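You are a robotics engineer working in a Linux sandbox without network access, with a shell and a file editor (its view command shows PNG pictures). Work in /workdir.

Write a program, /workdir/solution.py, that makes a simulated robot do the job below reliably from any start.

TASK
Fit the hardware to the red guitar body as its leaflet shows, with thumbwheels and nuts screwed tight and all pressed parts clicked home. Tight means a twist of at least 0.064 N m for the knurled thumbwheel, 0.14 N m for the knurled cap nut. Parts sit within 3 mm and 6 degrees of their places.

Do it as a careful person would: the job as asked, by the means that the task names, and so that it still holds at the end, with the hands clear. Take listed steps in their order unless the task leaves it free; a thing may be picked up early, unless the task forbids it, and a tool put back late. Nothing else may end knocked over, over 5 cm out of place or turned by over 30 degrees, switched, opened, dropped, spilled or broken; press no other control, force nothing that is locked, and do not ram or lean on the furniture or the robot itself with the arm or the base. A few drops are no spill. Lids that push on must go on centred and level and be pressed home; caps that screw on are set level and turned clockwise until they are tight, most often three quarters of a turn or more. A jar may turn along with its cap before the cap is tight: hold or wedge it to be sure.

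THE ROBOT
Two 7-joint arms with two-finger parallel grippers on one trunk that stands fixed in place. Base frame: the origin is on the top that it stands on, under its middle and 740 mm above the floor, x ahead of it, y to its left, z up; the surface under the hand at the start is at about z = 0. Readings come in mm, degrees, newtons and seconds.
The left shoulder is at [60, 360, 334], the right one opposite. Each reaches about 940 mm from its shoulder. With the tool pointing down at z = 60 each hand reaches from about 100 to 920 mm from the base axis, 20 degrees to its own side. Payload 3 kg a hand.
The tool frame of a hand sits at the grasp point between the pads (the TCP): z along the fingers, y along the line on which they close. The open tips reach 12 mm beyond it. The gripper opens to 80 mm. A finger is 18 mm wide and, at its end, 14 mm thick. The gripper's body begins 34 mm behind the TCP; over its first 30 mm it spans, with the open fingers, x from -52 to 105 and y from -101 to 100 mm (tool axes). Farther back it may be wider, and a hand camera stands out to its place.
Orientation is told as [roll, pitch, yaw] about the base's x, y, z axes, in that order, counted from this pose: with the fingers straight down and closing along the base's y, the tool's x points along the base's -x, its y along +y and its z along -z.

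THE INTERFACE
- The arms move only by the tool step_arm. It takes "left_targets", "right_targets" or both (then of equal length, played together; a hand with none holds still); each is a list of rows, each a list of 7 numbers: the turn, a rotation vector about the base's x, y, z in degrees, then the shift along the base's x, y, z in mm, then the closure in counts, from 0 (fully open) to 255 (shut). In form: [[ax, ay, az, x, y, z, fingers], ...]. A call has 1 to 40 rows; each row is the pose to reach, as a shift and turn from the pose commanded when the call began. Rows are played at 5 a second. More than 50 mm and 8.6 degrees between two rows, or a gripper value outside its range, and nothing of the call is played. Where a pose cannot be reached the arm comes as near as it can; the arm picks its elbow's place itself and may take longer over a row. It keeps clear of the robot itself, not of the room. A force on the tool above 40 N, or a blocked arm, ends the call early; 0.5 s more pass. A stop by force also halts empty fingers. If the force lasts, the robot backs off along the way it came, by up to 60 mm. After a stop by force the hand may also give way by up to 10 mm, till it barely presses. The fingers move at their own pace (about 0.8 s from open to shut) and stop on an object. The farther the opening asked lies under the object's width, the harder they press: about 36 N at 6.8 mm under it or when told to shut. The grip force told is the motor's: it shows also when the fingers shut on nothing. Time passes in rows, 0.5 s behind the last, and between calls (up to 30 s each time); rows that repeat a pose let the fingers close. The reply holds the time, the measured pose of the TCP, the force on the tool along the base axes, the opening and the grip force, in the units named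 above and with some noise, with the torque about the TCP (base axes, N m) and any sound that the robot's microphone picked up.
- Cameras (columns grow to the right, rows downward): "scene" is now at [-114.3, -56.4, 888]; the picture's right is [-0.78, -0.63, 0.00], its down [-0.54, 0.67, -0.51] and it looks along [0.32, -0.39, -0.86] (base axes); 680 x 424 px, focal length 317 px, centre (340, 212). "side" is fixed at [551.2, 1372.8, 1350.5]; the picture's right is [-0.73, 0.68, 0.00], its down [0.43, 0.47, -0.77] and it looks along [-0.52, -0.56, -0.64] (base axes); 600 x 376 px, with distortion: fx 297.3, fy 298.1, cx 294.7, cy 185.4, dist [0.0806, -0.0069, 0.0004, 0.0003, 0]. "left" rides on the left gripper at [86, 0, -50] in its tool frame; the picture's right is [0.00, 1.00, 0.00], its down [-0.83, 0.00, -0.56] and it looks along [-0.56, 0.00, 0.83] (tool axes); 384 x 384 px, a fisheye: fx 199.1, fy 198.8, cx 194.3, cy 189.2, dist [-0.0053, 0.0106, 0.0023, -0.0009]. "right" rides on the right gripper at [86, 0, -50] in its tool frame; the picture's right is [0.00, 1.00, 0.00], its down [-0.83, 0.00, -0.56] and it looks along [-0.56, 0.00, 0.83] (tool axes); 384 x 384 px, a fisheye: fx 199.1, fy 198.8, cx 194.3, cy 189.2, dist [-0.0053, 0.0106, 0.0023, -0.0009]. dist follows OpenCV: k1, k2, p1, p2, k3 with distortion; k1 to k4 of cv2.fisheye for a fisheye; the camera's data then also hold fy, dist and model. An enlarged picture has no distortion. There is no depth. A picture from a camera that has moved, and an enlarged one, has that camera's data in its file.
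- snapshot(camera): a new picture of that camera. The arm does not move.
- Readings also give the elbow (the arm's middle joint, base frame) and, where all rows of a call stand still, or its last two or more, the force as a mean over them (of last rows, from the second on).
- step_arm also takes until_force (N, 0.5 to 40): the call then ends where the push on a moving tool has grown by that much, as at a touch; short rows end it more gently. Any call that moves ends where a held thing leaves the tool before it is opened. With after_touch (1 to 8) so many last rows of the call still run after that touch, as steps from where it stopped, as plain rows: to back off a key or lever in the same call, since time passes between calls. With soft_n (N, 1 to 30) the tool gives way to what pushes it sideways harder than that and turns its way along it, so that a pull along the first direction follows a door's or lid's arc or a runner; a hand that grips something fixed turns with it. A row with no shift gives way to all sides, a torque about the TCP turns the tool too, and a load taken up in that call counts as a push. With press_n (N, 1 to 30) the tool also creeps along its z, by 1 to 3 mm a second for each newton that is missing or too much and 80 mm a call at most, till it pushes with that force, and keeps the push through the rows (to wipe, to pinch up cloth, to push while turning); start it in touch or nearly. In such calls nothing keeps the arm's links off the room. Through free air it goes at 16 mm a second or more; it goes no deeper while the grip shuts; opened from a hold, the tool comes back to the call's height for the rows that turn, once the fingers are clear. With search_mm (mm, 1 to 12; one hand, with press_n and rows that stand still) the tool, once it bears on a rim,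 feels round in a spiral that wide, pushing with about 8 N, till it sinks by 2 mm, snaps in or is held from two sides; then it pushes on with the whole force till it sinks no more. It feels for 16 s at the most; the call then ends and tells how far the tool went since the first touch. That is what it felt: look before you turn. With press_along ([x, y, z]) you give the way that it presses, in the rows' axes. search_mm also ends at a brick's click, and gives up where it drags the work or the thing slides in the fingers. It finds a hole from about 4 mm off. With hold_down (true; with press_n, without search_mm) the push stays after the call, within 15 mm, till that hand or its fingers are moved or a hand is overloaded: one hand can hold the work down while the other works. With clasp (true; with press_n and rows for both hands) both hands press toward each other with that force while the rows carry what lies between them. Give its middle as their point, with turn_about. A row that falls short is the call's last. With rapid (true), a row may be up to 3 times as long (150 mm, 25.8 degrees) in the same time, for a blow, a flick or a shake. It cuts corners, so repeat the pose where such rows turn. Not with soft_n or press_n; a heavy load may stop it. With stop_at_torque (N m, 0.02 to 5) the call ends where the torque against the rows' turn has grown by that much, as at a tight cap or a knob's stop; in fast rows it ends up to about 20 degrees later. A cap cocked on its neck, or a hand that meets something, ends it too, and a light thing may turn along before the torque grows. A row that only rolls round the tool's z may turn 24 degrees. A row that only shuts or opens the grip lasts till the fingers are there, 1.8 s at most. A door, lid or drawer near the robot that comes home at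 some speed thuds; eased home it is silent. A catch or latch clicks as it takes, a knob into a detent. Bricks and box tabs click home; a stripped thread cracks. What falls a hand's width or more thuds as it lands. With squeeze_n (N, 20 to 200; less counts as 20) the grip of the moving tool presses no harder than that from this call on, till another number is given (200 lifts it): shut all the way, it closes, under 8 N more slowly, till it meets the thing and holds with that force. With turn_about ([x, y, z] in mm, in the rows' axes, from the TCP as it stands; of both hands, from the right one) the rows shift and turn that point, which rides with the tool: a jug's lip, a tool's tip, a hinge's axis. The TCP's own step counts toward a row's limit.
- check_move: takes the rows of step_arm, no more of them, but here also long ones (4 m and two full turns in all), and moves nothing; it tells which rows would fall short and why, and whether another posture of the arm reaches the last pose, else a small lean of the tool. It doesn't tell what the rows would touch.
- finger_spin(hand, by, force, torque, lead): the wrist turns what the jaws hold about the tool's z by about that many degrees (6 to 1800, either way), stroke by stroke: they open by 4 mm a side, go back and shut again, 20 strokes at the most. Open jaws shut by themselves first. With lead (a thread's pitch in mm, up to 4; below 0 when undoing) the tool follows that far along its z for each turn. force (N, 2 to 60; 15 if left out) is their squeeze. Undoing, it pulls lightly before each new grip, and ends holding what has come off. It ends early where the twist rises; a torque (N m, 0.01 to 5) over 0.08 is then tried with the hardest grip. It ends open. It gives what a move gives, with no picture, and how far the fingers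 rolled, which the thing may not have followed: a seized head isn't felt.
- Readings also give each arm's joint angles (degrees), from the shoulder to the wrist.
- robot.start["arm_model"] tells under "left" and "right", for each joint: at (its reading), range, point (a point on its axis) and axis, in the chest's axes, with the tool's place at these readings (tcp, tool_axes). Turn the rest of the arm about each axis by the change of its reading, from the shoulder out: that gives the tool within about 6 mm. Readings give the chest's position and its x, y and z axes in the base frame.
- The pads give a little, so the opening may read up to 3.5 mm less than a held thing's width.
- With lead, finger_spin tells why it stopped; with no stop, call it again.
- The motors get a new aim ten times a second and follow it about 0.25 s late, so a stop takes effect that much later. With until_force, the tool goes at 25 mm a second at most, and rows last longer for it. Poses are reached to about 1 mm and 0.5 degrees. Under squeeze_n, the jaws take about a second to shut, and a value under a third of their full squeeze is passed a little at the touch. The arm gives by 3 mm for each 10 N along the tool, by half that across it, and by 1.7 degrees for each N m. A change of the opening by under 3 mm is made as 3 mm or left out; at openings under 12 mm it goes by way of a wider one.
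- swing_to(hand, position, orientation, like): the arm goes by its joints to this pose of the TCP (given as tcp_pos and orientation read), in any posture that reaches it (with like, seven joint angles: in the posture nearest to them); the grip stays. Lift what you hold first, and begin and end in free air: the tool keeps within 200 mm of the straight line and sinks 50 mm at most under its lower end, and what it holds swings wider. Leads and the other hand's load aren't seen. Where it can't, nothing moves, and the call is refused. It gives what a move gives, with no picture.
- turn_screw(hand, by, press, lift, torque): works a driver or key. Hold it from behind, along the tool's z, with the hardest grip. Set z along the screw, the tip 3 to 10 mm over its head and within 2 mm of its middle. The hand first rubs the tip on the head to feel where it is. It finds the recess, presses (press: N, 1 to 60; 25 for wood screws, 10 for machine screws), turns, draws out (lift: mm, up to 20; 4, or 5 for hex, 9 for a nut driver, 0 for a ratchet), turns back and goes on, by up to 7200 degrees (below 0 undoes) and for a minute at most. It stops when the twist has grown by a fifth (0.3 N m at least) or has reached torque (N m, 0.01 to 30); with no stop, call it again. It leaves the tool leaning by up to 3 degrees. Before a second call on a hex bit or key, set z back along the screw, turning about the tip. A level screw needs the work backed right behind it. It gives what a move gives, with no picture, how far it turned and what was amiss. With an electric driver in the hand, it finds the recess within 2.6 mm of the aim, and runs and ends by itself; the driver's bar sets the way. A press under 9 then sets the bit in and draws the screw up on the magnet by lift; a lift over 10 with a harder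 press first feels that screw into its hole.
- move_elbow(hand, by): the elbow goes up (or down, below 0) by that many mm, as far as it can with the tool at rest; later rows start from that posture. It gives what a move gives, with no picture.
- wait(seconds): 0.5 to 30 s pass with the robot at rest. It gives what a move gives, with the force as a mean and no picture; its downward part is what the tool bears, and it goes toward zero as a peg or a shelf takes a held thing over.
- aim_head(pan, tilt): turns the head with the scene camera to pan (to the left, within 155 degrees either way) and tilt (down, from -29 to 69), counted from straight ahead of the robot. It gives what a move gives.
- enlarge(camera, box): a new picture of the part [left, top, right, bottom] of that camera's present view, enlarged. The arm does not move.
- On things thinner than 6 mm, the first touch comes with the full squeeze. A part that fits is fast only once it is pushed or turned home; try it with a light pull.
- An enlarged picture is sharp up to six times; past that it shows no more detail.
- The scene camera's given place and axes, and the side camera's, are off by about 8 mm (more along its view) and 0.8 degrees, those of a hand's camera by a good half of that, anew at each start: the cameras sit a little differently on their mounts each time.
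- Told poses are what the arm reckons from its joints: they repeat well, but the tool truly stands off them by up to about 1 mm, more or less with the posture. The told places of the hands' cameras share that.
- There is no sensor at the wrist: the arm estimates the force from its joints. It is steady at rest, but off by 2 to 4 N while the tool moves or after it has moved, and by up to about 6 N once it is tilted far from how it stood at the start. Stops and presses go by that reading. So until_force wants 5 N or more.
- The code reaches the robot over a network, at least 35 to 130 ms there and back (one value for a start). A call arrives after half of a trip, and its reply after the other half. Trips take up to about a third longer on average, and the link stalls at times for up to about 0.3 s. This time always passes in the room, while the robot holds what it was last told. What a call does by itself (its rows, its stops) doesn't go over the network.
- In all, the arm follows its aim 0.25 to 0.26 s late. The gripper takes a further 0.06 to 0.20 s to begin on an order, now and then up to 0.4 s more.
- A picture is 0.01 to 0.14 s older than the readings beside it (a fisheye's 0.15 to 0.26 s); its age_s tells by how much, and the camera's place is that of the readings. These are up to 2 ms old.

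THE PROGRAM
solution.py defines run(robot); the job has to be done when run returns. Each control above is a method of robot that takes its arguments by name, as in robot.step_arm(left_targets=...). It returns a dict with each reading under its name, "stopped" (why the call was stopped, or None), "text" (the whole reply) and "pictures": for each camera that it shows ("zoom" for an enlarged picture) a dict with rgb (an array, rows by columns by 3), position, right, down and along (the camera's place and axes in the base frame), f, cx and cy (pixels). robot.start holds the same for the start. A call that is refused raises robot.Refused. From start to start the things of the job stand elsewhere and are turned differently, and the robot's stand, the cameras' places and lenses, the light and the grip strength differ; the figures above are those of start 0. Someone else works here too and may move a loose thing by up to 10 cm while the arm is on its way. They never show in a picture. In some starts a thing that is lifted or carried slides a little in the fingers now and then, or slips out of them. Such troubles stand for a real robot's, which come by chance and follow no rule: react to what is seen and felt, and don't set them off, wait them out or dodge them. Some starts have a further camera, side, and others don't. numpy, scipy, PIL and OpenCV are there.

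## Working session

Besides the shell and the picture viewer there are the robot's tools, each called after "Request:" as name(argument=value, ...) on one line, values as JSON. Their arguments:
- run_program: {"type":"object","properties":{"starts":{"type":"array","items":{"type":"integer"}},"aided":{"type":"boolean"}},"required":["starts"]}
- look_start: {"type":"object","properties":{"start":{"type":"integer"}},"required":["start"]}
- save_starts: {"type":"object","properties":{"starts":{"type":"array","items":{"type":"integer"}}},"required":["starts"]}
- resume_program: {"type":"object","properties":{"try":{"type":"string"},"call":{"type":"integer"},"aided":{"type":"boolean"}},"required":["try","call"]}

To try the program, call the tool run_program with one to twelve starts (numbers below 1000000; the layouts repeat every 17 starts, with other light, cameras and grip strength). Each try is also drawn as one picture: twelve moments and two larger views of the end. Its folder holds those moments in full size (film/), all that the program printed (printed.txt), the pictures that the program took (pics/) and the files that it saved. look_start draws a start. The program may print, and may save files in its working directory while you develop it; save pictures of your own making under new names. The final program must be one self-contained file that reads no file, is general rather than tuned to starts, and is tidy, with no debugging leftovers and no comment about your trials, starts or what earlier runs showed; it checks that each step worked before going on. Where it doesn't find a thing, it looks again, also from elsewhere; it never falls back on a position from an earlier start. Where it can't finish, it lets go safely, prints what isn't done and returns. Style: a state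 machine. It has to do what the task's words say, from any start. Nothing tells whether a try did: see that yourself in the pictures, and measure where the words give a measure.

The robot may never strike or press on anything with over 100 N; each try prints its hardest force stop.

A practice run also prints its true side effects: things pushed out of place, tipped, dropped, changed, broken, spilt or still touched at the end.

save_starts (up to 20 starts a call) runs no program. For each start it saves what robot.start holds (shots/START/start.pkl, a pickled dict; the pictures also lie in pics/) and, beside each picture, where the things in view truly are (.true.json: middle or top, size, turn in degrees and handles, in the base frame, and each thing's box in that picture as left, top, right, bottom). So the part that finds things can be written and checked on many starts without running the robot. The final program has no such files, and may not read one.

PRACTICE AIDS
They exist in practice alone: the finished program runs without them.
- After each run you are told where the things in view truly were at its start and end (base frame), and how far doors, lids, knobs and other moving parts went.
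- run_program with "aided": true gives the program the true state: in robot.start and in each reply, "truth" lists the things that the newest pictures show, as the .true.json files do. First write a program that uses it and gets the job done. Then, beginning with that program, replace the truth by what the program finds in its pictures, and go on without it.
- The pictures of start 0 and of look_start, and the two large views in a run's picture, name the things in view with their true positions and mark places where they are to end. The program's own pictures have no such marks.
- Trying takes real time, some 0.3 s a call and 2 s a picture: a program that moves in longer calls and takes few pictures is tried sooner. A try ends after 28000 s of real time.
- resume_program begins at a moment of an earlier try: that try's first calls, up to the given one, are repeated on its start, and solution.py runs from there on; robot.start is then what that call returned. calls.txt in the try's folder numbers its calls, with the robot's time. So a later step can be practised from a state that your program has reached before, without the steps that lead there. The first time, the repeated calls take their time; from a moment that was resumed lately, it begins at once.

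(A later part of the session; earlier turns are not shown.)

```bash
cd /workdir; head -c 29000 src/70_job.py
```

```text
# ---------------------------------------------------------------------------------- the job

State = Enum("State", "START FIND_GUITAR SURVEY SIGHT SEEK INSPECT CHOOSE PLAN LOCATE NUDGE PICK RAKE SET_DOWN CARRY INSERT "
                      "SNAP RELEASE SCREW PRESS CHECK REVIEW RECOVER FINISH DONE")


class Job:
    """The state machine. Each state is the method of its name and returns the next state.

    The right arm fits each part from a square grasp. A part that lies too awkwardly for that is a chore:
    either arm first moves it into the open. Where the fingers do not get round it, it is raked out with the
    end of a long part, or nudged out with the fingertips.
    """

    PATIENCE = 40        # strikes that one seat may cost
    COMFORTABLE = 350    # the highest cost of a grasp with which a part is fitted

    def __init__(self, robot):
        self.room, self.seats = Room(), leaflet()
        self.arms = self.right, self.left = Arm(robot, "right", self.room), Arm(robot, "left", self.room)
        self.right.other, self.left.other = self.left, self.right
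        self.arm = self.right
        self.random = np.random.default_rng(0)
        self.chores = []             # the last one is done first
        self.overviews = []
        self.search = None           # for a lost part: the overviews that are still to be taken again, and the leads
        self.strikes = self.surveys = 0
        self.part = self.grasp = None
        self.stuck = None            # the part that is to be raked out with this one
        self.held = None             # the part's pose in the tool frame, while it is in the hand
        self.righted = False         # whether it lay tipped when it was taken
        self.misfit = False          # whether something has gone wrong since
        self.first_sight = None      # that pose as the hand's camera saw it after the grip, and how sure that was
        self.place = None            # the seat's pose as the part is turned to go in, in the guitar's frame
        self.guitar = None           # the guitar's pose as it was last seen from close above the seat
        self.inserted = False        # whether the part has been let go in its seat
        self.fast = False            # whether it has been felt to be home or tight
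        self.reworks = 0             # how often it has been pressed or screwed since

    @property
    def seat(self):
        """The first seat of the leaflet that is still empty."""
        return next((seat for seat in self.seats if not seat.done), None)

    @property
    def wanted(self):
        return Counter(seat.kind for seat in self.seats if not seat.done)

    def run(self):
        state = State.START
        while state is not State.DONE:
            try:
                following = getattr(self, state.name.lower())()
            except (Setback, ValueError, IndexError, cv2.error) as setback:    # fits fail on pictures that show too little
                print(f"{state.name}{f' ({self.part.kind.name})' if self.part else ''}: {setback}")
                self.strikes += 1
                following = State.DONE if state is State.FINISH else State.RECOVER
            state = State.FINISH if self.strikes > self.PATIENCE and following is not State.DONE else following

    # -- finding things

    def start(self):
        """Takes the left hand up and out of the way."""
        T = self.left.tool
        T[0, 3], T[2, 3] = min(T[0, 3], 400), 420
        self.left.move(T)
        self.left.park()
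        self.right.rest = np.array(Arm.PARKED["right"], float)
        return State.FIND_GUITAR

    def find_guitar(self):
        for x, y, z in ((400, -300, 380), (380, -80, 420), (340, -420, 450), (400, 150, 420)):
            if self.arm.go(pose(x, y, z, pitch=24) @ FINGERS_DOWN):
                view = self.arm.look((x - 20, y, GUITAR_TOP), 450)
                rough = spot_guitar(view)
                if rough is not None:
                    self.room.guitar, _, _ = fit_guitar([view], GUITAR_CAVITIES, rough, self.arm.error)
                    self.calibrate(self.arm, [view])
                    return State.SURVEY
        raise Setback("the guitar is not in sight")

    def survey(self):
        """Looks over the whole bench for the parts that are still to be fitted, each time from other places."""
        room, self.part, self.search = self.room, None, None
        self.take_up(self.right)
        self.arm.set_gap(80)
        shift = ((0, 0, 0), (-60, 80, 0), (45, 130, 0))[self.surveys % 3]
        overviews = [Overview(self.arm, point, 140) for point in self.viewpoints() + shift if self.arm.face(point, 380)]
        views = [copy.copy(overview.view) for overview in overviews]
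        centre, half = carry(room.guitar, np.array([-35.0, 110, 0])), (400, 565)
        sightings = find_parts(views, room, centre, half, self.wanted)
        fitted = [part for part in room.parts if part.fitted]
        known = [replace(part, score=0) for part in room.loose]
        room.parts = fitted + sift(sightings + known, self.wanted, fitted)
        missing = self.wanted - Counter(part.kind.upright for part in room.loose)
        for kind in missing if self.surveys else ():
            self.part = self.part or self.find_lost(kind, views, centre, half, {0, kind.rest, GUITAR_TOP}, 0.1)
        room.clutter = find_clutter(views, room, centre, half)
        self.chores = [part for kind in reversed(self.wanted) for part in room.loose
                       if part.kind.upright is kind and self.will_be_awkward(part)]
        for overview in overviews:
            overview.parts = [replace(part) for part in room.parts]
        self.overviews = self.overviews or overviews + [
            Overview(self.arm, point, 165) for point in carry(room.guitar, np.array([(0.0, 100, 0), (0, -75, 0)]))
            if self.arm.face(point, 380)]
        self.surveys += 1
        if self.part:
            room.parts.append(self.part)
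        return State.INSPECT if self.part else State.CHOOSE

    def sight(self):
        """Looks at the part from close above."""
        place = self.part.pose[:3, 3]
        self.arm.set_gap(80)
        if self.arm.face(place, 240):
            view = self.arm.look(place, self.part.kind.radius + 50)
            if self.find_again(self.part, [view], 45, [place[2]]):
                self.part.sighted = True
                return State.CHOOSE
        return State.SEEK

    def seek(self):
        """Takes the overviews again, from the place where the part was outward, till something new in them may be the part."""
        part = self.part
        self.take_up(self.right)
        self.arm.set_gap(80)
        self.search = self.search or (sorted(self.overviews, key=lambda overview: apart(pose(*overview.point), part.pose)
                                             - 60 * overview.over_guitar), [replace(part, score=min(part.score, 0.5))])
        untaken, leads = self.search

        def promise(lead):
            return lead.score * 0.6 ** sum(apart(lead.pose, place) < 8 for place, _ in self.room.tried[-6:-1])

        while True:
            leads[:] = [lead for lead in leads if all(apart(lead.pose, decoy.pose) > 8 for decoy in self.room.decoys)]
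            best = max(leads, key=promise, default=None)
            if best and promise(best) > max(0.12, 0.58 - 0.06 * (len(self.overviews) - len(untaken))):
                part.kind, part.pose = best.kind, best.pose
                return State.INSPECT
            if not untaken:
                break
            overview = untaken.pop(0)
            if self.arm.journey(overview.posture):
                leads += overview.leads(self.arm.look(overview.point, overview.half), part)
        self.room.parts.remove(part)
        self.strikes += 3
        return State.SURVEY

    def inspect(self):
        """Looks at the part from close above and from three sides, to tell for sure that it is there and how it lies."""
        part, views = self.part, []
        self.take_up(self.right)
        self.arm.set_gap(80)
        middle = carry(part.pose, part.kind.height / 2 * UP)
        for toward in (UP, *((part.pose @ pose(yaw=yaw, pitch=35))[:3, 2] for yaw in (90, 0, -90))):
            if self.arm.face(middle, 230, toward=unit(toward * (1, 1, 0) + abs(toward[2]) * UP)):
                views.append(self.arm.look(middle, part.kind.upright.radius + 45))
        found = study(views, self.room, part, self.random) if views else part
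        if merit(found, [other for other in self.room.parts if other is not part]) < -0.02 - 0.008 * self.strikes:
            self.room.decoys.append(replace(part))
            self.strikes += 1
            return State.SEEK
        part.kind, part.pose, part.score, part.sighted = found.kind, found.pose, found.score, True
        if self.lies_in_seat():
            self.chores = [chore for chore in self.chores if chore is not part]
            self.guitar, self.inserted, self.fast, self.reworks = self.room.guitar, True, False, 0
            return State.SCREW if self.seat.torque else State.PRESS
        if part.kind is not part.kind.upright:
            print(f"The {part.kind.name} lies tipped by {lean(part.kind.lie):.0f} degrees.")
        if part not in self.chores and (part.kind is not part.kind.upright or part.pose[2, 3] > part.kind.rest + 1):
            self.chores.append(part)
        return State.CHOOSE

    # -- choosing what to do

    def choose(self):
        """Takes on the next chore, or else the part for the next seat that is easiest to get."""
        self.chores = [part for part in self.chores if part.tries <= 10]
        self.part, self.stuck = self.chores[-1] if self.chores else None, None
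        self.search, self.room.decoys = None, []
        if self.part:
            return State.PLAN if self.part.sighted else State.SIGHT
        if not self.seat:
            return State.FINISH
        options = [(Approach(self.arms, self.room, part, self.random).to_fit(), part)
                   for part in self.room.loose if part.kind.upright is self.seat.kind]
        if not options:
            print(f"The {self.seat.kind.name} has not been found.")
            self.part = Part(self.seat.kind, self.room.guitar)
            self.room.parts.append(self.part)
            self.strikes += 5
            return State.SEEK
        self.grasp, self.part = min(options, key=lambda option: (option[0].cost, option[1].tries))
        if self.grasp.cost < self.COMFORTABLE + 20 * self.strikes:
            return State.LOCATE
        self.part.tries = min(self.part.tries, 5)
        self.chores.append(self.part)
        self.strikes += 3
        return State.CHOOSE

    def plan(self):
        """Finds a way to move an awkward part. If there is none, its nearest neighbour has to go first."""
        part = self.part
        part.tries += 1
        approach = Approach(self.arms, self.room, part, self.random)
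        self.grasp = approach.to_topple()
        if self.grasp.cost < 400:
            return State.LOCATE
        self.grasp = min(self.grasp, approach.to_move(), key=lambda grasp: grasp.cost - 300 * (grasp.arc is None))
        rakes = [other for other in self.room.loose if other.kind in RAKES and other not in self.chores and other.tries < 4]
        nudge = approach.to_nudge(self.grasp)
        if self.grasp.cost > 450 and rakes:
            grasp, rake = min(((Approach(self.arms, self.room, rake, self.random).to_wield(), rake) for rake in rakes),
                              key=lambda option: option[0].cost + 200 * (option[1].kind is BRIDGE))
            if approach.to_rake(rake.kind, inverse((grasp if grasp.grip else end_grasps(rake.kind)[0]).tool)).cost < nudge.cost:
                self.grasp, self.part, self.stuck = grasp, rake, part
                self.chores.append(rake)
                part.tries -= grasp.cost > self.COMFORTABLE
                return State.CHOOSE if grasp.cost > self.COMFORTABLE else State.LOCATE
        self.grasp = nudge
        if np.isfinite(self.grasp.cost):
            return State.LOCATE
        gaps = {other: other.kind.body.distance(carry(inverse(other.pose) @ part.pose, part.kind.probes)).min()
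                for other in self.room.loose if not other.tries and other not in self.chores}
        if min(gaps.values(), default=np.inf) < 80:
            self.chores.append(min(gaps, key=gaps.get))
        else:
            part.tries += 3
        return State.CHOOSE

    def locate(self):
        """Goes above the part and finds exactly where it lies."""
        arm, part = self.grasp.arm, self.part
        self.room.tried.append((part.pose, part.pose @ self.grasp.tool))
        self.take_up(arm)
        arm.travel(self.grasp.posture)
        arm.set_gap(self.grasp.gap)
        arm.way = way_out(self.room, part.pose @ self.grasp.tool)
        views = self.look_closer([])
        arm.glide(backed(self.room, part.pose @ self.grasp.tool, 35))
        self.look_closer(views)
        part.sighted = False
        return State.PICK if self.grasp.push is None else State.NUDGE

    # -- moving parts

    def nudge(self):
        """Pushes or drags the part out of its corner with the fingertips, or rolls it over."""
        self.stroke(self.part, self.grasp, 3 * self.grasp.drag)
        may_tip = self.grasp.arc is not None or (self.grasp.drag and not self.part.kind.upright.symmetry)
        return State.INSPECT if may_tip else State.SIGHT

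    def pick(self):
        arm, part, grasp = self.arm, self.part, self.grasp
        short = self.reach_down(part.pose @ grasp.tool)
        if short > 2 and not (self.chores and bite(grasp.grip, inverse(part.pose @ grasp.grip.frame) @ arm.tool) > 2.5):
            raise Setback("the hand did not get down to it")
        arm.set_gap(0)
        if not self.is_holding():
            raise Setback(f"the fingers shut to {arm.read('finger_gap')} mm")
        self.held, self.misfit = gripped(part, grasp.grip, arm.tool), False
        aside = Approach(self.arms, self.room, part, self.random).elbow_room(arm.tool, grasp.grip.width)
        self.righted = part.kind is not part.kind.upright
        if self.righted:
            self.turn_up()
        self.first_sight = self.see_held(self.held)
        if aside.any():
            arm.move(pose(*aside) @ arm.tool, pace=3, until_force=12)
        arm.load = carry(self.held, part.kind.skin(8))
        arm.rise()
        return State.RAKE if self.stuck else State.SET_DOWN if self.chores else State.CARRY

    def rake(self):
        """Pushes the stuck part toward the open with the far end of the held one, till the fingers can get at it."""
        arm, part = self.arm, self.stuck
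        for number in range(9):
            place = part.pose[:3, 3]
            if not (arm.face(place, 250, pitch=0) and self.follow_slide()
                    and self.find_again(part, [arm.look(place, part.kind.radius + 50)], 45, [place[2]])):
                break
            approach = Approach(self.arms, self.room, part, self.random)
            if approach.is_within_grasp():
                break
            stroke = approach.to_rake(self.part.kind, self.held)
            if stroke.cost > (900 if number else 1e4):
                break
            self.room.tried.append((part.pose, part.pose @ stroke.tool))
            arm.travel(stroke.posture)
            self.stroke(part, stroke, 1.5)
        if not number:
            self.room.tried += [(part.pose, arm.tool)] * 3
        part.sighted = False
        return State.SET_DOWN

    def set_down(self):
        """Puts the part in a roomy place, from where it can be taken squarely."""
        arm, part, grip = self.arm, self.part, self.part.kind.upright.grips[0]
        gap = np.clip(self.grasp.grip.width + (20 if self.righted else 7), 14, 80)
        uses = [[make_grasp(grip, turn, 0, max(grip.tips, 1)) for turn in (0, 180)]]
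        if part.kind in RAKES and len(self.chores) > 1:
            uses.append(end_grasps(part.kind)[2:4])
        for self.held, uses in ((self.held, uses), (self.held, uses[:1]), (inverse(self.grasp.tool), uses[:1])):
            posture, spot = choose_spot(arm, self.right.carrying(), self.room, part, self.held, gap, uses, self.random)
            if spot is not None:
                break
        else:
            posture, spot = self.grasp.posture, part.pose
        arm.travel(posture)
        self.follow_slide()
        tool = spot @ inverse(self.held)
        arm.glide(raised(tool, 35))
        if not arm.move(raised(tool, 6), pace=5, until_force=8):
            arm.move(raised(tool, -1.5), pace=1.5, until_force=8)
        if arm.tool[2, 3] > tool[2, 3] + 5 and not self.misfit:
            self.room.clutter.append(carry(spot, at_height(part.kind.rim[0], 30)))
            raise Setback("something lies where it was to go")
        self.let_go(gap)
        part.pose = spot
        self.chores = [chore for chore in self.chores if chore is not part]
        arm.rise()
        return State.INSPECT if self.righted or self.misfit else State.CHOOSE

    def carry(self):
        """Brings the part above its seat, turned so that the hand has the most room there."""
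        arm, seat = self.arm, self.seat
        places = seat.pose @ offsets(yaw=seat.kind.turns(15))
        tools = self.room.guitar @ raised(places, seat.catch) @ inverse(self.held)
        posture, best = self.best_at_seat(tools, self.grasp.grip.width + 4)
        if posture is None or lean(tools[0] @ FINGERS_DOWN) > 8:
            self.chores.append(self.part)
            self.strikes += 3
            raise Setback("it cannot be fitted as it lies in the fingers")
        arm.travel(posture)
        self.place = places[best]
        self.guitar = self.room.guitar
        return State.INSERT

    # -- fitting parts

    def insert(self):
        """Lines the part up by eye and lowers it till it rests."""
        arm, seat = self.arm, self.seat
        arm.ease(raised(self.seated_tool(), seat.entry + 12), within=0.6)
        if not self.follow_slide():
            raise Setback("it has shifted in the fingers")
        self.see_guitar()
        seated = self.seated_tool()
        arm.ease(raised(seated, seat.entry + 3), pace=10)
        arm.snapped = False
        tips = FINGERTIP + (0, self.grasp.grip.width / 2, 0)
        lowest = GUITAR_TOP + 0.7 - carry(seated, np.r_[tips, tips * (1, -1, 1)])[:, 2].min()
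        arm.move(raised(seated, max(-3, lowest)), pace=1.5, until_force=9)
        highest = max(seat.catch, lowest) + min(2.5, (seat.entry - seat.catch) / 2)
        if self.height() > highest and self.is_holding() and not arm.snapped:
            arm.press(8, rows=5, search_mm=4)
        if not arm.snapped and (self.height() > highest or not self.is_holding()):
            raise Setback(f"it sticks {self.height():.1f} mm above its seat")
        return State.SNAP if seat.press and seat.kind is not RING and lowest < 0 else State.RELEASE

    def snap(self):
        """Pushes the held part home."""
        for force in (12, 20, 27):
            if not self.arm.snapped:
                self.arm.press(force)
        return State.RELEASE

    def release(self):
        seat = self.seat
        self.let_go(max(12.5, self.grasp.grip.width + (8 if seat.torque else 4)))
        self.part.pose, self.inserted, self.reworks = self.room.guitar @ self.place, True, 0
        self.fast = self.arm.snapped if seat.press else not seat.torque
        return State.CHECK if self.fast else State.SCREW if seat.torque else State.PRESS

    def screw(self):
        """Spins the wheel or nut down its thread till it is tight. One that has bound too high is first undone a turn."""
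        arm, seat, grip = self.arm, self.seat, seat.kind.grips[0]
        axis = pose(*(self.guitar @ seat.pose)[:3, 3] + (grip.tips + 13.5) * UP)
        self.reworks += 1
        if arm.tool[2, 3] > axis[2, 3] + 20:
            arm.set_gap(grip.width + 8)
            self.come_above(axis, 30, 10)
        for way in [-1] * 4 * self.fast + [1] * 36:
            wind_up = np.clip(arm.joints[6] - Arm.WOUND_UP - Arm.STROKE * (way < 0), -170, 170)
            arm.ease(axis @ pose(yaw=heading(arm.tool @ FINGERS_DOWN) + wind_up) @ FINGERS_DOWN, pace=8, within=0.7)
            stopped = arm.call("finger_spin", hand=arm.side, by=way * Arm.STROKE, force=30, lead=0.8 * way,
                               torque=seat.torque * (1 if way > 0 else 2))
            if arm.read("finger_gap") < grip.width + 6:
                arm.set_gap(grip.width + 8)
            self.fast = way > 0 and "twist" in (stopped or "")
            if self.fast:
                break
        return State.CHECK

    def press(self):
        """Feels for the part from above with the fingertips, and presses it home."""
        arm, seat = self.arm, self.seat
        x, y, yaw, gap = seat.press or (0, 0, 0, 0)
        self.reworks += 1
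        arm.rise()
        arm.set_gap(gap)
        spot = self.guitar @ self.place @ pose(x, y, seat.kind.height, yaw=yaw)
        tool = self.come_above(spot, 180 if gap else 30, 9, (25, -25) if self.reworks == 2 and seat.press else (0, 12, -12))
        touched = arm.move(raised(tool, -4), pace=1.5, until_force=9)
        for force in (14, 22, 30) if seat.press and touched else ():
            if not arm.snapped:
                arm.press(force, press_along=[0, 0, -1])
        arm.relax()
        low_enough = bool(touched) and arm.tool[2, 3] < tool[2, 3] + 2
        self.fast = arm.snapped or (low_enough and (not seat.press or self.reworks > 1))
        return State.CHECK

    def check(self):
        """Looks whether the part sits in its place. Where eye and touch disagree, it is worked on again."""
        arm, seat, part, kind = self.arm, self.seat, self.part, self.seat.kind
        arm.rise(35)
        arm.set_gap(70)
        self.see_guitar()
        seated = self.guitar @ self.place
        view = arm.look(carry(seated, kind.height / 2 * UP), kind.radius + 14)
        shape = Assembly([(kind.shape, self.place)], [])
        T = best_pose([view], shape, self.guitar @ offsets(z=np.arange(-4, 8.1, 0.5)))
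        T = fit_shape([view], shape, T, seated, (0.3, 0.3, 3, 1, 1, bool(kind.symmetry)))
        high, sure = (inverse(seated) @ T @ self.place)[2, 3], agreement(view, shape, T)
        astray = best_pose([view], kind.shape, raised(seated, seat.catch / 2) @ surroundings(bool(kind.symmetry)))
        arm.rise()
        if apart(astray, seated) > 4 and agreement(view, kind.shape, astray) > sure + 0.15:
            print(f"The {kind.name} lies beside its place.")
            part.pose, self.fast, self.reworks = astray, False, 3
        looks_home = sure > 0.4 and high < (0.7 * seat.catch if seat.torque else 3.5)
        if self.fast and (looks_home or self.reworks > 1):
            print(f"Step {seat.step}: the {kind.name} is fitted ({high:+.1f} mm, {sure:.2f}).")
            seat.done = part.fitted = True
            self.inserted, self.strikes = False, 0
            return State.REVIEW if self.seat else State.FINISH
        print(f"The {kind.name} is not home yet ({high:+.1f} mm, {sure:.2f}).")
        self.strikes += 1
        if self.reworks < 3:
            return State.SCREW if seat.torque else State.PRESS
        self.inserted = False
        self.chores.append(part)
        return State.CHOOSE

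    def review(self):
        """Renews the overviews of the guitar that show the part that has just been fitted."""
        place, self.part = self.part.pose, None
        for number, overview in enumerate(self.overviews):
            if overview.over_guitar and apart(pose(*overview.point), place) < 150 and self.arm.journey(overview.posture):
                self.overviews[number] = Overview(self.arm, overview.point, overview.half)
        return State.CHOOSE

    # -- getting out of trouble

    def recover(self):
        """Gets the hand clear after a setback, and goes on from what it then holds."""
        arm, part = self.arm, self.part
        if not self.right.calibrated:
            return State.START
        if self.held is not None and self.is_holding():
            self.misfit = True
            arm.rise()
            return State.CARRY if self.strikes % 3 and not self.chores else State.SET_DOWN
        if self.held is not None and apart(arm.tool, part.pose) > part.kind.radius + 30:
            part.pose, part.score = pose(*arm.tool[:2, 3]), 0
        self.let_go(max(self.grasp.gap if self.grasp else 0, arm.read("finger_gap")))
        arm.rise()
        if self.inserted:
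            self.come_above(self.guitar @ self.place @ pose(z=part.kind.height), 30, 35)
            return State.CHECK
        if not self.surveys or self.strikes % 6 == 0:
            return State.SURVEY
        return State.SEEK if part else State.CHOOSE

    def finish(self):
        """Sets down what the hand still holds, takes the hand away and tells how things stand."""
        arm = self.arm
        undone = [seat.kind.name for seat in self.seats if not seat.done]
        print("Not done: " + ", ".join(undone) if undone else "All the hardware is fitted.")
        if self.held is not None:
            arm.move(raised(arm.tool, 10 - arm.tool[2, 3]), pace=3, until_force=8)
            self.let_go(self.grasp.gap)
        arm.rise()
        arm.park()
        return State.DONE

    # -- what the states share

    def take_up(self, arm):
        """Goes on with this arm, with the other one out of its way."""
        if arm is not self.arm:
            self.arm.park()
            self.arm = arm
        if not arm.calibrated:
            self.calibrate(arm, [])

    def calibrate(self, arm, views):
        """Finds the error of a hand's camera on the guitar; the first arm also fixes the guitar's pose."""
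        guitar, known = self.room.guitar, arm.other.calibrated
        for x, y, z, yaw, pitch in ((0, 0, 220, 0, 10), (0, 30, 140, -80, 0), (0, -60, 140, 80, 0), (0, 0, 200, 150, 10),
                                    (0, 0, 200, -150, 10), (0, 60, 110, 0, 0), (-20, -60, 110, 0, 0)):
            if arm.go(guitar @ pose(x, y, z, yaw=yaw, pitch=pitch) @ FINGERS_DOWN):
                views.append(arm.look(carry(guitar, np.array([-10.0, y, 0])), 0.8 * z))
        for yaw, distance in ((0, 200), (90, 300), (180, 220), (-90, 260), (45, 180), (-45, 340), (135, 240)):
            if len(views) < 5 and arm.face(carry(guitar, np.array([-30.0, 70, 0])), distance, [yaw]):
                views.append(arm.look(carry(guitar, np.array([-20.0, 40, 0])), 150))
        filled = [seat.pose[:3, 3] for seat in self.seats if seat.done]
        cavities = [cavity for cavity in GUITAR_CAVITIES if all(cavity.distance(point) > 0 for point in filled)]
        if len(views) < 2 or not cavities:
            raise Setback(f"the {arm.side} camera does not see enough of the guitar")
        guitar, error, share = fit_guitar(views, cavities, guitar, arm.error, known)
        if share < 0.5:
            raise Setback(f"the {arm.side} camera does not make out the guitar's cavities")
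        self.room.guitar, arm.error, arm.calibrated = guitar, error, True

    def viewpoints(self):
        """Points of the bench round the guitar, row by row in a zigzag."""
        columns = (290, 150, -10, -175, -330)
        points = np.array([(x, y, -GUITAR_TOP) for row, y in enumerate((-370, -220, -60, 100, 265, 440))
                           for x in columns[::1 if row % 2 else -1] if abs(x) > 100 or abs(y) > 150])
        points = carry(self.room.guitar, points)
        from_feet = np.linalg.norm(points[:, None, :2] - self.room.arm_feet, axis=2).min(1)
        return points[(self.room.distance(points + 100 * UP) > -15) & (from_feet > 100)]

    def find_again(self, part, views, half, floors):
        """Renews a part's pose from views of the square round it; False if they do not show it."""
        kind = part.kind.upright
        sightings = find_parts(views, self.room, part.pose[:2, 3], half, {part.kind: self.wanted[kind]}, floors)
        for sighting in sift(sightings, {kind: 1}, [other for other in self.room.parts if other is not part]):
            part.pose = sighting.pose
            return True
        return False

    def find_lost(self, kind, views, centre, half, floors, leniency):
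        """The best sighting of a part of a kind, in any of its forms, that is none of the known parts; or None."""
        known = [other for other in self.room.parts if other is not self.part] + self.room.decoys
        sightings = find_parts(views, self.room, centre, half, dict.fromkeys(kind.forms, 1), floors, max(leniency, 0))
        best = max(sightings, key=lambda sighting: merit(sighting, known), default=None)
        return best if best and merit(best, known) > -leniency else None

    def lies_in_seat(self):
        """Whether the part has come to lie in the seat that is next; if so, that becomes its place."""
        seat, part = self.seat, self.part
        if part.kind.upright is seat.kind and lean(part.kind.lie) < 8 and self.strikes % 5
```

```bash
cd /workdir; tail -c +29001 src/70_job.py
```

```text
 < 4:
            for place in seat.pose @ offsets(yaw=seat.kind.turns(360)):
                off = inverse(self.room.guitar @ place) @ part.pose
                if np.hypot(*off[:2, 3]) < 2 and off[2, 3] < seat.catch + 2 and (abs(heading(off)) < 3 or not seat.kind.symmetry):
                    self.place, part.kind, part.pose = place, seat.kind, self.room.guitar @ place
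                    return True
        return False

    def turn_up(self):
        """Counts the tipped part in the hand as being in the form in which it is to be set down: as upright as it can be."""
        part, former = self.part, self.part.kind
        _, pitch = righting(former, self.grasp.grip, self.held)
        if pitch is not None:
            tool = pose(pitch=pitch) @ FINGERS_DOWN
            part.kind, level = form_of(former.upright, tool @ self.held @ former.lie)
            change = inverse(tool @ self.held) @ level
            part.pose, self.held, self.grasp.tool = part.pose @ change, self.held @ change, inverse(change) @ self.grasp.tool

    def look_closer(self, views):
        """Refines the part's pose with one more view, unless the part is hidden; returns the views that count."""
        part, kind = self.part, self.part.kind
        view = self.arm.look(carry(part.pose, kind.body.top * UP), kind.radius + 16)
        view = view if part.pose[2, 3] > OFF_THE_BENCH else view.without(self.room.guitar_outline)
        if view.shows(carry(part.pose, kind.probes)).mean() < 0.6:
            return views
        T = part.pose if views else best_pose([view], kind.shape, part.pose @ surroundings(bool(kind.symmetry)))
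        T = fit_shape(views + [view], kind.shape, T, T, (2, 2, 0.7 * len(views), 0, 0, 3 * bool(kind.symmetry)))
        if agreement(view, kind.shape, T) > max(0.4, least_score(kind) - 0.12) - 0.1 * len(views):
            part.pose = raised(T, part.pose[2, 3] - T[2, 3])
            return views + [view]
        if not part.sighted or (views and agreement(view, kind.shape, T) < 0.12):
            raise Setback("it is not where it was")
        return views

    def will_be_awkward(self, part):
        """Whether a part stands on another one, or will have no square grasp when its turn comes."""
        earlier = list(itertools.takewhile(lambda seat: seat.kind is not part.kind, self.seats))
        then = copy.copy(self.room)
        then.parts = ([Part(seat.kind, then.guitar @ seat.pose) for seat in earlier]
                      + [other for other in then.loose if all(other.kind is not seat.kind for seat in earlier)])
        return (part.pose[2, 3] > part.kind.rest + 1 or part.kind is not part.kind.upright
                or Approach(self.arms, then, part, self.random).to_fit().cost > self.COMFORTABLE)

    def reach_down(self, tool):
        """Lowers the hand to a pose; returns by how much it falls short."""
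        arm = self.arm
        arm.ease(backed(self.room, tool, 30), within=0.35)
        arm.move(tool, pace=10, until_force=10)
        arm.settle()
        return np.linalg.norm(arm.tool[:3, 3] - tool[:3, 3])

    def stroke(self, part, nudge, above):
        """Makes a nudge, beginning a little above its pose."""
        arm, way = self.arm, pose(*part.pose[:3, :3] @ nudge.push)
        arm.way = way_out(self.room, part.pose @ nudge.tool)
        if self.reach_down(raised(part.pose @ nudge.tool, above)) > 2:
            raise Setback("the hand did not get down to it")
        start = arm.tool
        if nudge.drag:
            arm.move(raised(start, -5), pace=1.5, until_force=7)
            arm.play(arm.rows(arm.tool, 3) * 2 + arm.rows(way @ arm.tool, 3), press_n=5, press_along=[0, 0, -1])
        elif nudge.arc is not None:
            arm.play([[0, 0, 0, *shift, arm.closure] for shift in (nudge.arc @ part.pose[:3, :3].T).tolist()], until_force=12)
        else:
            arm.move(way @ start, pace=5, until_force=12)
            arm.move(pose(*-2 * unit(way[:3, 3])) @ arm.tool)
        part.pose = pose(*(arm.tool - start)[:2, 3]) @ part.pose
        arm.way = way_out(self.room, arm.tool)
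        arm.rise()

    def come_above(self, spot, step, height, pitches=(0,)):
        """Takes the fingertips to a height above a spot; returns the tool's pose with them at the spot.

        The hand is turned by the best multiple of `step`, and leans by the best of the `pitches`.
        """
        self.arm.rise()
        tools = np.array([spot @ pose(yaw=yaw, pitch=pitch) @ pose(x=-9 * np.sign(pitch), z=12) @ FINGERS_DOWN
                          for pitch in pitches for yaw in range(0, 360, step)])
        posture, best = self.best_at_seat(tools, self.arm.read("finger_gap"))
        if posture is None:
            raise Setback("the arm does not reach its seat")
        self.arm.travel(posture)
        self.arm.ease(raised(tools[best], height))
        return tools[best]

    def best_at_seat(self, tools, gap):
        """Which of a stack of tool poses has the most room and suits the arm: the posture above it, and its index."""
        costs = crowding(Relief(self.room, tools[0, :3, 3], self.part).clearance(raised(tools, 1), gap))
        options = [(cost + 3 * lean(tool @ FINGERS_DOWN), pose(2.5 * self.room.trespass(tool)) @ tool, k)
                   for k, (cost, tool) in enumerate(zip(costs, tools))]
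        return cheapest(self.arm, options, rolling=self.seat.torque > 0)[1:]

    def is_holding(self):
        width = self.grasp.grip.width
        return max(1.2, width - 5.5) < self.arm.read("finger_gap") < width + 2.5

    def see_held(self, held, least=-np.inf):
        """The part's pose in the hand as the camera sees it, and how sure that is. Below `least` it looks farther."""
        kind = self.part.kind
        view = self.arm.look(carry(self.arm.tool @ held, kind.height / 2 * UP), kind.radius + 6)
        pads = pose(*carry(view.tool, 6 * UP), yaw=heading(view.tool @ pose(yaw=90)) - 90)
        shifts = dict(x=np.arange(-3, 3.1), z=np.arange(-7, 1.1))
        for slides in (offsets(x=[0]), offsets(**shifts), offsets(**shifts, pitch=range(-45, 46, 3))):
            T = best_pose([view], kind.shape, pads @ slides @ inverse(pads) @ view.tool @ held)
            T = fit_shape([view], kind.shape, T, pads, (0.5, 0.3, 1.5, 0.5, 4, bool(kind.symmetry)), (2, 1.2, 0.7, 0.4))
            if agreement(view, kind.shape, T) > least:
                break
        return inverse(view.tool) @ T, agreement(view, kind.shape, T)

    def follow_slide(self):
        """Takes account of how the part has slid in the fingers; False if the camera cannot tell."""
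        if not self.is_holding():
            raise Setback("it has slipped out of the fingers")
        former, former_sure = self.first_sight
        sight, sure = self.see_held(former, 0.7 * former_sure)
        if sure < max(0.25, 0.5 * former_sure):
            return False
        slide = sight @ inverse(former)
        if np.linalg.norm(sight[:3, 3] - former[:3, 3]) > 0.8 or lean(slide) > 1.5:
            self.held, self.first_sight = slide @ self.held, (sight, sure)
        if lean(slide) > 8:
            raise Setback(f"it has turned by {lean(slide):.0f} degrees in the fingers")
        return True

    def see_guitar(self):
        """Finds the guitar anew round the seat, as this posture's camera sees it."""
        guitar = self.room.guitar
        view = self.arm.look((guitar @ self.place)[:3, 3], 75)
        fitted = [(part.kind.shape, inverse(guitar) @ part.pose) for part in self.room.parts
                  if part.fitted or (part is self.part and self.inserted)]
        in_hand = [] if self.held is None else [(self.part.kind.shape, inverse(guitar) @ view.tool @ self.held)]
        scene = Assembly([(Shape(GUITAR_FIXTURES.blocks[:-4], GUITAR_CAVITIES), np.eye(4)), *fitted], in_hand)
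        self.guitar = fit_shape([view], scene, guitar, guitar @ self.place, (1, 1, 0.7, 0.1, 0.1, 0.2))

    def seated_tool(self):
        """The tool's pose with the part seated. Too close to the arm's foot, it leans away by a degree for each mm."""
        seated = self.guitar @ self.place
        tool, pivot = seated @ inverse(self.held), pose(*(seated @ pose(*(self.seat.press or (0, 0))[:2]))[:3, 3])
        return pivot @ pose(pitch=self.room.trespass(tool)) @ inverse(pivot) @ tool

    def height(self):
        """How high the held part is above its seat."""
        return self.arm.tool[2, 3] - self.seated_tool()[2, 3]

    def let_go(self, gap):
        self.arm.relax()
        self.arm.set_gap(gap)
        self.held, self.arm.load = None, np.zeros((0, 3))


def gripped(part, grip, tool):
    """A part's pose in the tool frame once the fingers have centred it and turned it along their pads."""
    held = inverse(tool) @ part.pose
    _, across, _, middle = (held @ grip.frame)[:3].T
    if not part.kind.symmetry:
        return pose(y=-middle[1]) @ held
    skew = np.cross(across, (0, np.sign(across[1]), 0))
    return twist((0, 0, 0, *np.degrees(np.arcsin(np.linalg.norm(skew))) * unit(skew))) @ pose(y=-middle @ across / across[1]) @ held


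def run(robot):
    Job(robot).run()
```

```bash
cd /workdir; cat dev/t47.py; cat dev/harness.py; cat dev/drawp.py; cat src/50_arm.py | head -150
```

```text
# planner on a saved state: run, call of the CHOOSE state
from st import *
import time
def show(run,n):
    job=load(run,n); part=job.chores[0]
    if isinstance(part.kind,Tipped): part.kind=Tipped(part.kind.upright,pose(*-part.kind.lie[:3,3])@part.kind.lie)
    a=Approach(job.arms,job.room,part,job.random); t=time.process_time()
    print(run,n,part.kind.name,part.pose[:3,3].round(),'lie%.0f yaw%.0f'%(lean(part.kind.lie),heading(part.pose)),'r%.0f'%np.linalg.norm(part.pose[:2,3]-job.right.foot))
    for arm in job.arms:
        gs=a.slanted(arm)
        for g in gs[:2]:
            T=part.pose@g.tool
            print('   %s w%.0f c%.0f tilt%.0f bite%.1f clear%.1f reach%.0f left%.0f plan%.0f'%(arm.side,g.grip.width,g.cost,180-lean(T),bite(g.grip,inverse(g.grip.frame)@g.tool),a.relief.clearance(T[None],np.array([g.gap]),part)[0],arm.kinematics.reach(T[None])[0],righting(part.kind,g.grip,inverse(g.tool))[0] if part.kind is not part.kind.upright else 0,arm.plan(*way_in(arm,T))[1]))
    g=a.to_move(); print('   move %.0f %s'%(g.cost,g.arm.side),'topple %.0f'%a.to_topple().cost,'cpu %.0f'%(time.process_time()-t))
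    return job,a
if __name__=='__main__':
    for x in sys.argv[1:]: r,n=x.split('@'); show(r,int(n))
# runs the job with logging
import sys,traceback,time,os,re,pickle
sys.path.insert(0,'/workdir/dev')
os.environ.setdefault('OMP_NUM_THREADS','1')
import sol
from sol import *
from tap import Tap
from pfit import draw
cv2.setNumThreads(1)
np.set_printoptions(suppress=True,linewidth=200,precision=2)
N=int(re.search(r'start(\d+)',os.getcwd()).group(1)) if 'start' in os.getcwd() else -1
def vec(T): return np.r_[T[:3,3],Rotation.from_matrix(T[:3,:3]).as_rotvec(degrees=True)]
class Stop(Exception): pass
def main(robot,stop_at=None,keep=False,prepare=None,seats=99,limit=9000,skips=0,drops=None,only=None):
    so=sys.stdout; sys.stdout=open('log.txt','w',buffering=1); t0=time.time(); tap=Tap(robot,keep); job=Job(tap); cur=['']; skipped=[]
    fit0=sol.fit_shape
    def fit(views,shape,start,frame,spread,*a):
        T=fit0(views,shape,start,frame,spread,*a)
        if cur[0] not in('SURVEY','SEEK','SIGHT','INSPECT'):
            who=sys._getframe(1).f_code.co_name; v=views[-1]
            print('      #%d %s d'%(tap.n,who),vec(inverse(frame)@T@inverse(start)@frame),'%.2f'%agreement(v,shape,T))
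            cv2.imwrite('o%04d_%s.jpg'%(tap.n,who),draw(v,shape,T))
        return T
    sol.fit_shape=fit
    look0=sol.Arm.look
    def look(self,*a):
        v=look0(self,*a); v.n=tap.n; return v
    sol.Arm.look=look
    leads0=sol.Overview.leads
    def leads(self,view,lost):
        out=list(leads0(self,view,lost)); print('     leads #%d/%d'%(self.view.n,view.n),' '.join('%s%.2f'%(l.pose[:3,3].round(),l.score) for l in out))
        pickle.dump(dict(a=self.view.n,b=view.n,point=self.point,half=self.half,parts=self.parts),open('l%04d.pkl'%view.n,'wb'))
        return out
    sol.Overview.leads=leads
    stroke0=job.stroke
    def stroke(part,g,above):
        if job.stuck: print('  [%d %.0fs cpu%.0f] STROKE %s%s c%d tilt%d'%(tap.n,tap.last['clock'],time.process_time(),part.pose[:2,3].round(),(part.pose[:3,:3]@g.push)[:2].round(),g.cost,180-lean(g.tool)))
        stroke0(part,g,above)
    job.stroke=stroke
    test=dict(part=None,due=False); rng=np.random.default_rng(N)
    def truth(kind):
        key=kind.name.split()[-1] if 'pickup' not in kind.name.split()[-1] else kind.name
        t=tap.truth or []; t=t['things'] if isinstance(t,dict) else t
        return ' '.join('%s y%s t%s'%([round(v) for v in x['centre']],x['yaw'],x['tilt']) for x in t if key in x['name'] and (key!='switch' or 'cap' not in x['name']) and (kind.name!='switch cap' or 'nut' not in x['name']))
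    def drop():
        arm=job.arm; test['due']=False
        for _ in range(200):
            p=carry(job.room.guitar,np.array([rng.uniform(-230,120),rng.uniform(-330,330),0]))
            on=job.room.is_free(ground_grid(p[:2],2,2,0),50).all()
            if job.room.from_feet(p)<60 or job.room.distance(p+60*UP)<40: continue
            T=pose(p[0],p[1],0,yaw=rng.uniform(0,360),pitch=rng.choice([-1,1])*rng.uniform(10,55))@FINGERS_DOWN
            T[2,3]=arm.hover(T)+2
            q,c=arm.plan(T)
            if c<150 and arm.journey(q): break
        print('DROP %s at %s guitar=%s tilt%d'%(job.part.kind.name,arm.tool[:3,3].round(),on,180-lean(arm.tool)))
        job.chores=[]; arm.set_gap(80); arm.call('wait',seconds=1.0); tap.f.write('   text: %s\n'%arm.reply['text'][-100:].replace('\n',' / '))
        raise Setback('it has slipped out of the fingers')
    def next_test():
        while drops:
            kind=drops.pop(0)
            opts=[(Approach(job.arms,job.room,p,job.random).to_fit().cost,k,p) for k,p in enumerate(job.room.loose) if p.kind is kind]
            if opts and min(opts)[0]<350:
                p=min(opts)[2]; p.tries=0; job.chores=[p]; job.strikes=0; test.update(part=p,due=True); print('TEST',kind.name); return
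            print('TEST skipped',kind.name)
        raise Stop
    for st in State:
        if st.name=='DONE': continue
        def wrap(st=st,f=getattr(job,st.name.lower())):
            cur[0]=tap.tag=st.name
            if drops is not None and st.name=='FINISH': print('GIVEN UP'); job.chores=[]; job.strikes=0; job.arm.rise(); return State.CHOOSE
            if drops is not None and st.name=='CHOOSE' and not [c for c in job.chores if c.tries<=10] and sum(s.done for s in job.seats)>=seats:
                if tap.last['clock']>limit-120: raise Stop
                next_test()
            if st.name=='SET_DOWN' and test['due'] and job.part is test['part']: drop()
            if st.name==stop_at or st.name=='CHOOSE' and (drops is None and sum(s.done for s in job.seats)>=seats or tap.last['clock']>limit): raise Stop
            if st.name=='FINISH' and job.seat and len(skipped)<skips:
                print('SKIPPING',job.seat.kind.name,[c.kind.name for c in job.chores]); skipped.append(job.seat.kind.name)
                job.strikes=0; job.inserted=False
                if job.held is not None: job.chores=[job.part]; job.stuck=None; job.seat.done=True; return State.SET_DOWN
                job.seat.done=True; job.chores=[]; job.arm.rise(); return State.CHOOSE
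            tap.f.write('== %s\n'%st.name); x=''
            if st.name=='LOCATE': g=job.grasp; x='%s at %s %s c%d %s tilt%d q%s'%(job.part.kind.name,job.part.pose[:3,3].round(),g.arm.side,g.cost,'wield' if job.stuck else 'square' if not job.chores else 'relay' if g.push is None else '%s%s'%('drag' if g.drag else 'push',(job.part.pose[:3,:3]@g.push).round()),180-lean(g.tool),g.posture.round())
            if st.name in('SIGHT','SEEK','PLAN','INSPECT'): x='%s %s lie%.0f'%(job.part.kind.name,job.part.pose[:3,3].round(1),lean(job.part.kind.lie))
            if st.name in('SNAP','SCREW','RELEASE') and job.held is not None: x='h%.1f snapped=%s'%(job.height(),job.arm.snapped)
            print('  [%d %.0fs cpu%.0f] %s %s'%(tap.n,tap.last['clock'],time.process_time(),st.name,x))
            if st.name in('CHOOSE','SURVEY','SEEK','SIGHT','INSPECT'):
                try: pickle.dump(dict(room=job.room,seats=job.seats,errors=[a.error for a in job.arms],cal=[a.calibrated for a in job.arms],side=job.arm.side,surveys=job.surveys,chores=job.chores,part=job.part,strikes=job.strikes,state=st.name),open('s%04d.pkl'%tap.n,'wb'))
                except Exception as e: print('no pickle',e)
            try: r=f()
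            except (ValueError,IndexError,cv2.error): print('  OOPS',traceback.format_exc()[-600:].replace('\n',' / ')); raise
            if st.name=='SURVEY': print('   stock:',' '.join('%s(%d,%d,%d)%.2f%s'%(p.kind.name.split()[-1][:5],*p.pose[:3,3].round(),p.score,'*'*(p in job.chores)) for p in job.room.loose))
            if st.name in('SEEK','SIGHT') and r.name=='CHOOSE': print('   stock: found',job.part.pose[:3,3].round(1),'%.0f'%heading(job.part.pose))
            if st.name=='SURVEY' and only and job.surveys==1: job.chores=[c for c in job.chores if only(c)]
            if st.name=='INSPECT': p=job.part; print('INSPECTED %s %s yaw%.0f lie%.0f -> %s | %s'%(p.kind.name,carry(p.pose,p.kind.height/2*UP).round(),heading(p.pose),lean(p.kind.lie),r.name,truth(p.kind)))
            return r
        setattr(job,st.name.lower(),wrap)
    try:
        if prepare: prepare(job)
        job.run()
    except Stop: pass
    except Exception: traceback.print_exc(file=sys.stdout)
    if keep: tap.save(G=job.room.guitar,error=job.arms[0].error)
    sys.stdout=so
    if skipped: print('skipped',skipped)
    print('done %d/20, setbacks %d, %.0f s, real %.0f, cpu %.0f'%(sum(s.done for s in job.seats),open('log.txt').read().count('] RECOVER'),tap.last['clock'],time.time()-t0,time.process_time()))
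# top view of a part's surroundings with the hand
import sys; sys.path.insert(0,'/workdir/dev')
from sol import *
def top(room,part,g=None,half=170,s=1.2,label='',load=()):
    c=part.pose[:2,3]; n=int(2*half*s); im=np.full((n,n,3),255,np.uint8)
    def px(P): P=np.atleast_2d(P); return np.round(np.c_[(c[1]-P[:,1])*s+n/2,(c[0]-P[:,0])*s+n/2]).astype(np.int32)
    g0=np.stack(np.meshgrid(c[0]-(np.arange(n)-n/2)/s,c[1]-(np.arange(n)-n/2)/s,indexing='ij'),-1)
    for z,col in((160,(235,235,235)),(60,(200,200,200)),(20,(170,170,170))): im[room.distance(np.dstack([g0,np.full((n,n),z)]))<0]=col
    im[room.from_feet(g0)<0]=(255,220,200)
    for S in room.solids(part): cv2.polylines(im,[px(S)],True,(0,0,200) if S[:,2].max()>45 else (0,130,0),1,cv2.LINE_AA)
    cv2.fillPoly(im,[px(carry(part.pose,at_height(part.kind.body.outline(2)[0],0)))],(0,200,255))
    if g is not None:
        for sh in ([0] if g.push is None else [0,1]):
            T=part.pose@(pose(*sh*g.push) if sh else np.eye(4))@g.tool
            B=hand_boxes(g.gap)
            if len(load): cv2.polylines(im,[cv2.convexHull(px(carry(T,load)))],True,(0,100,200),1,cv2.LINE_AA)
            for k,(lo,hi) in enumerate(B):
                if k in(0,3,5,6,7): cv2.polylines(im,[cv2.convexHull(px(carry(T,box_skin(np.r_[lo[:2],max(lo[2],hi[2]-10)],hi,300))))],True,(200,0,0) if not sh else (200,0,200),1,cv2.LINE_AA)
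    cv2.putText(im,label,(3,14),0,0.42,(0,0,0),1,cv2.LINE_AA); return im


# ---------------------------------------------------------------------------------- the arms

class Arm:
    """Plans and makes the moves of one arm, and takes the pictures of its camera."""

    TRAVEL_FLOOR = 88        # all that travels stays above the guitar and what is fitted to it
    STROKE = 96              # how far the wrist rolls at a time to turn a screw
    WOUND_UP = -93           # the last joint's angle at the start of such a stroke
    JOINT_COST = np.array([1, 1, 1, 1, 0.7, 0.5, 0.25])
    PARKED = {"right": (0, -45, 0, 95, 0, 90, 0), "left": (-62, -40, 0, 145, 0, 75, 0)}

    def __init__(self, robot, side, room):
        self.robot, self.side, self.room = robot, side, room
        self.kinematics = Kinematics(robot.start, side)
        self.foot = self.kinematics.shoulder[:2, 3]
        room.arm_feet.append(self.foot)
        self.lens = robot.start["pictures"][side]
        self.reply = robot.start
        self.error = np.zeros(9)
        self.calibrated = False
        self.other = None
        self.rest = self.joints      # how this arm stands while the other one works
        self.arrival = self.joints   # where its last journey ended
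        self.way = UP                # how the hand gets back up from where it works
        self.closure = 0
        self.settled = True
        self.snapped = False
        self.refused = []            # postures that the robot would not take
        self.load = np.zeros((0, 3))
        self.skin = np.vstack([box_skin(low, high, 30) for low, high in hand_boxes(80)[1:8]])
        self.random = np.random.default_rng(0)

    def read(self, name):
        return self.reply[f"{self.side}_{name}"]

    @property
    def tool(self):
        roll, pitch, yaw = self.read("orientation")
        return pose(*self.read("tcp_pos"), yaw=yaw, pitch=pitch, roll=roll) @ FINGERS_DOWN

    @property
    def joints(self):
        return np.array(self.read("joint angles"), float)

    # -- planning

    def carrying(self, load=np.zeros((0, 3))):
        """This arm as it would plan with another load, or with none."""
        arm = copy.copy(self)
        arm.load = load
        return arm

    def bulk(self):
        """Centres and radii of balls that cover the arm and its hand at rest."""
        frames = self.kinematics.frames(self.rest)
        hand = carry(frames[0, -1], np.array([(0, -60, -60), (0, 60, -60), (60, 0, -55), (0, 0, -30)]))
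        return np.r_[self.kinematics.balls(frames)[0], hand], np.r_[self.kinematics.BALLS[:, 4], [62] * 4]

    def clearance(self, q, travelling=True):
        """How far the arm keeps from the room, the other arm and itself, for each row of joint angles."""
        frames = self.kinematics.frames(q)
        balls, link, radius = self.kinematics.balls(frames), *self.kinematics.BALLS[:, [0, 4]].T
        hand = carry(frames[:, -1], np.r_[self.skin, self.load])
        points = np.concatenate([balls[:, link > 1], hand], 1)
        radii = np.r_[radius[link > 1], np.zeros(hand.shape[1])]
        outer = np.r_[link[link > 1] > 5, np.ones(hand.shape[1], bool)]
        others, other_radii = self.other.bulk()
        links = radii > 0
        free = [(self.room.distance(points) - radii - np.where(outer, 3 + 3 * travelling, 10) * links)[:, links | travelling].min(1),
                (points[..., 2] - radii - self.TRAVEL_FLOOR)[:, ~outer | travelling].min(1),
                ball_gap(points, radii, others[None], other_radii) - (22 if travelling else 8),
                ball_gap(points[:, outer], radii[outer], balls[:, link < 3], radius[link < 3]),
                ball_gap(balls[:, link == 5], radius[link == 5], balls[:, link < 3], radius[link < 3]) - 20]
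        return np.min(free, 0)

    def headroom(self, q):
        """How far the wrist and the hand keep from the walls and leaflets. The robot's long rolls of the wrist need room."""
        frames = self.kinematics.frames(q)
        wrist = self.room.distance(self.kinematics.balls(frames)[:, -7:]) - self.kinematics.BALLS[-7:, 4]
        return min(wrist.min(), self.room.distance(carry(frames[:, -1], np.r_[self.skin, self.load])).min())

    def from_refused(self, q):
        return np.min([np.linalg.norm((q - bad) * self.JOINT_COST, axis=-1) for bad in self.refused], 0, initial=99)

    def hover(self, tools):
        """The height of the TCP at which a journey begins or ends with the tool turned like this."""
        return self.TRAVEL_FLOOR + 16 - (tools[..., 2, :3] @ np.r_[self.skin, self.load].T).min(-1)

    def plan(self, first, *onward, rolling=False):
        """The best posture at `first` from which the tool can go on through the other poses, and its cost.

        With the upper arm upright and the elbow turned aside the arm is unsteady. Rolling the wrist to and fro makes
        any turned elbow drift there, unless the wrist is bent over backward.
        """
        postures = self.kinematics.postures(first, 2)
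        last = (first, *onward)[-1][:3, 3]
        cramped = np.linalg.norm(last[:2] - self.foot) < 215 and last[2] < 45    # no room to bend the wrist over
        q = postures = postures[(np.abs(postures[:, 4]) < (115 if cramped else 160)) & (self.from_refused(postures) > 8)]
        if not len(q):
            return None, np.inf
        free, slack = self.clearance(q), self.kinematics.room_to_limits(q)
        for T in onward:
            good = free > 3
            if not good.any():
                return None, np.inf
            postures, free, slack = postures[good], free[good], slack[good]
            q, reached = self.kinematics.follow(q[good], T)
            free = np.minimum(free, np.where(reached, self.clearance(q, travelling=False), -1))
            slack = np.minimum(slack, self.kinematics.room_to_limits(q))
        upright = np.where(rolling & (np.abs(q[:, 4]) < 110), 4, np.exp(-(q[:, 1] / 12) ** 2))
        cost = (0.3 * np.linalg.norm((postures - self.joints) * self.JOINT_COST, axis=1)
                + 0.4 * np.abs(postures[:, [0, 2, 4]]).sum(1) + 2 * np.maximum(0, 16 - free)
                + np.interp(self.kinematics.room_to_limits(q), (2, 6, 12), (130, 30, 0)) + 4 * np.maximum(0, 9 - slack)
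                + 100 * upright * np.sin(np.radians(q[:, 2])) ** 2 + 0.3 * rolling * np.abs(q[:, 6] - self.WOUND_UP))
        cost[(free <= 3) | (slack <= 2)] = np.inf
        return (postures[cost.argmin()], cost.min()) if np.isfinite(cost.min()) else (None, np.inf)

    def passable(self, a, b):
        """Whether the joints can go straight from a to b; ends that lie close to something may be left."""
        length = np.abs((b - a) * self.JOINT_COST).max()
        share = np.linspace(0, 1, 3 + int(length / 2))
        path = a + share[:, None] * (b - a)
        return all((free >= np.minimum(free[0] + share * length / 4, free[-1] + (1 - share) * length / 4).clip(max=9) - 1).all()
                   for free in (self.clearance(path), self.from_refused(path) + 0 * share))

    def route(self, goal):
        """Postures that lead to the goal, or None: a tree is grown from each end until the two meet."""
        trees = [[[self.joints]], [[goal]]]
        low, high = self.kinematics.low + 6, self.kinematics.high - 6
        meeting = [trees[0][0], trees[1][0]]
        for attempt in range(4000):
            if meeting and self.passable(meeting[0][-1], meeting[1][-1]):
                return self.shorten(meeting[0] + meeting[1][::-1])
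            share = self.random.random()
            aim = self.joints + share * (goal - self.joints) + self.random.normal(0, min(90, 12 + attempt / 3), 7)
            aim, meeting = np.clip(aim, low, high), None
            branch = self.nearest(trees[attempt % 2], aim)
            step = aim - branch[-1]
            new = branch[-1] + step * min(1, 45 / np.linalg.norm(step * self.JOINT_COST))
            if self.clearance(new)[0] > 8 and self.passable(branch[-1], new):
                trees[attempt % 2].append(branch + [new])
                meeting = [self.nearest(tree, new) for tree in trees]
        return None

    def nearest(self, tree, q):
        return tree[np.linalg.norm((np.array([branch[-1] for branch in tree]) - q) * self.JOINT_COST, axis=1).argmin()]

    def shorten(self, path):
```

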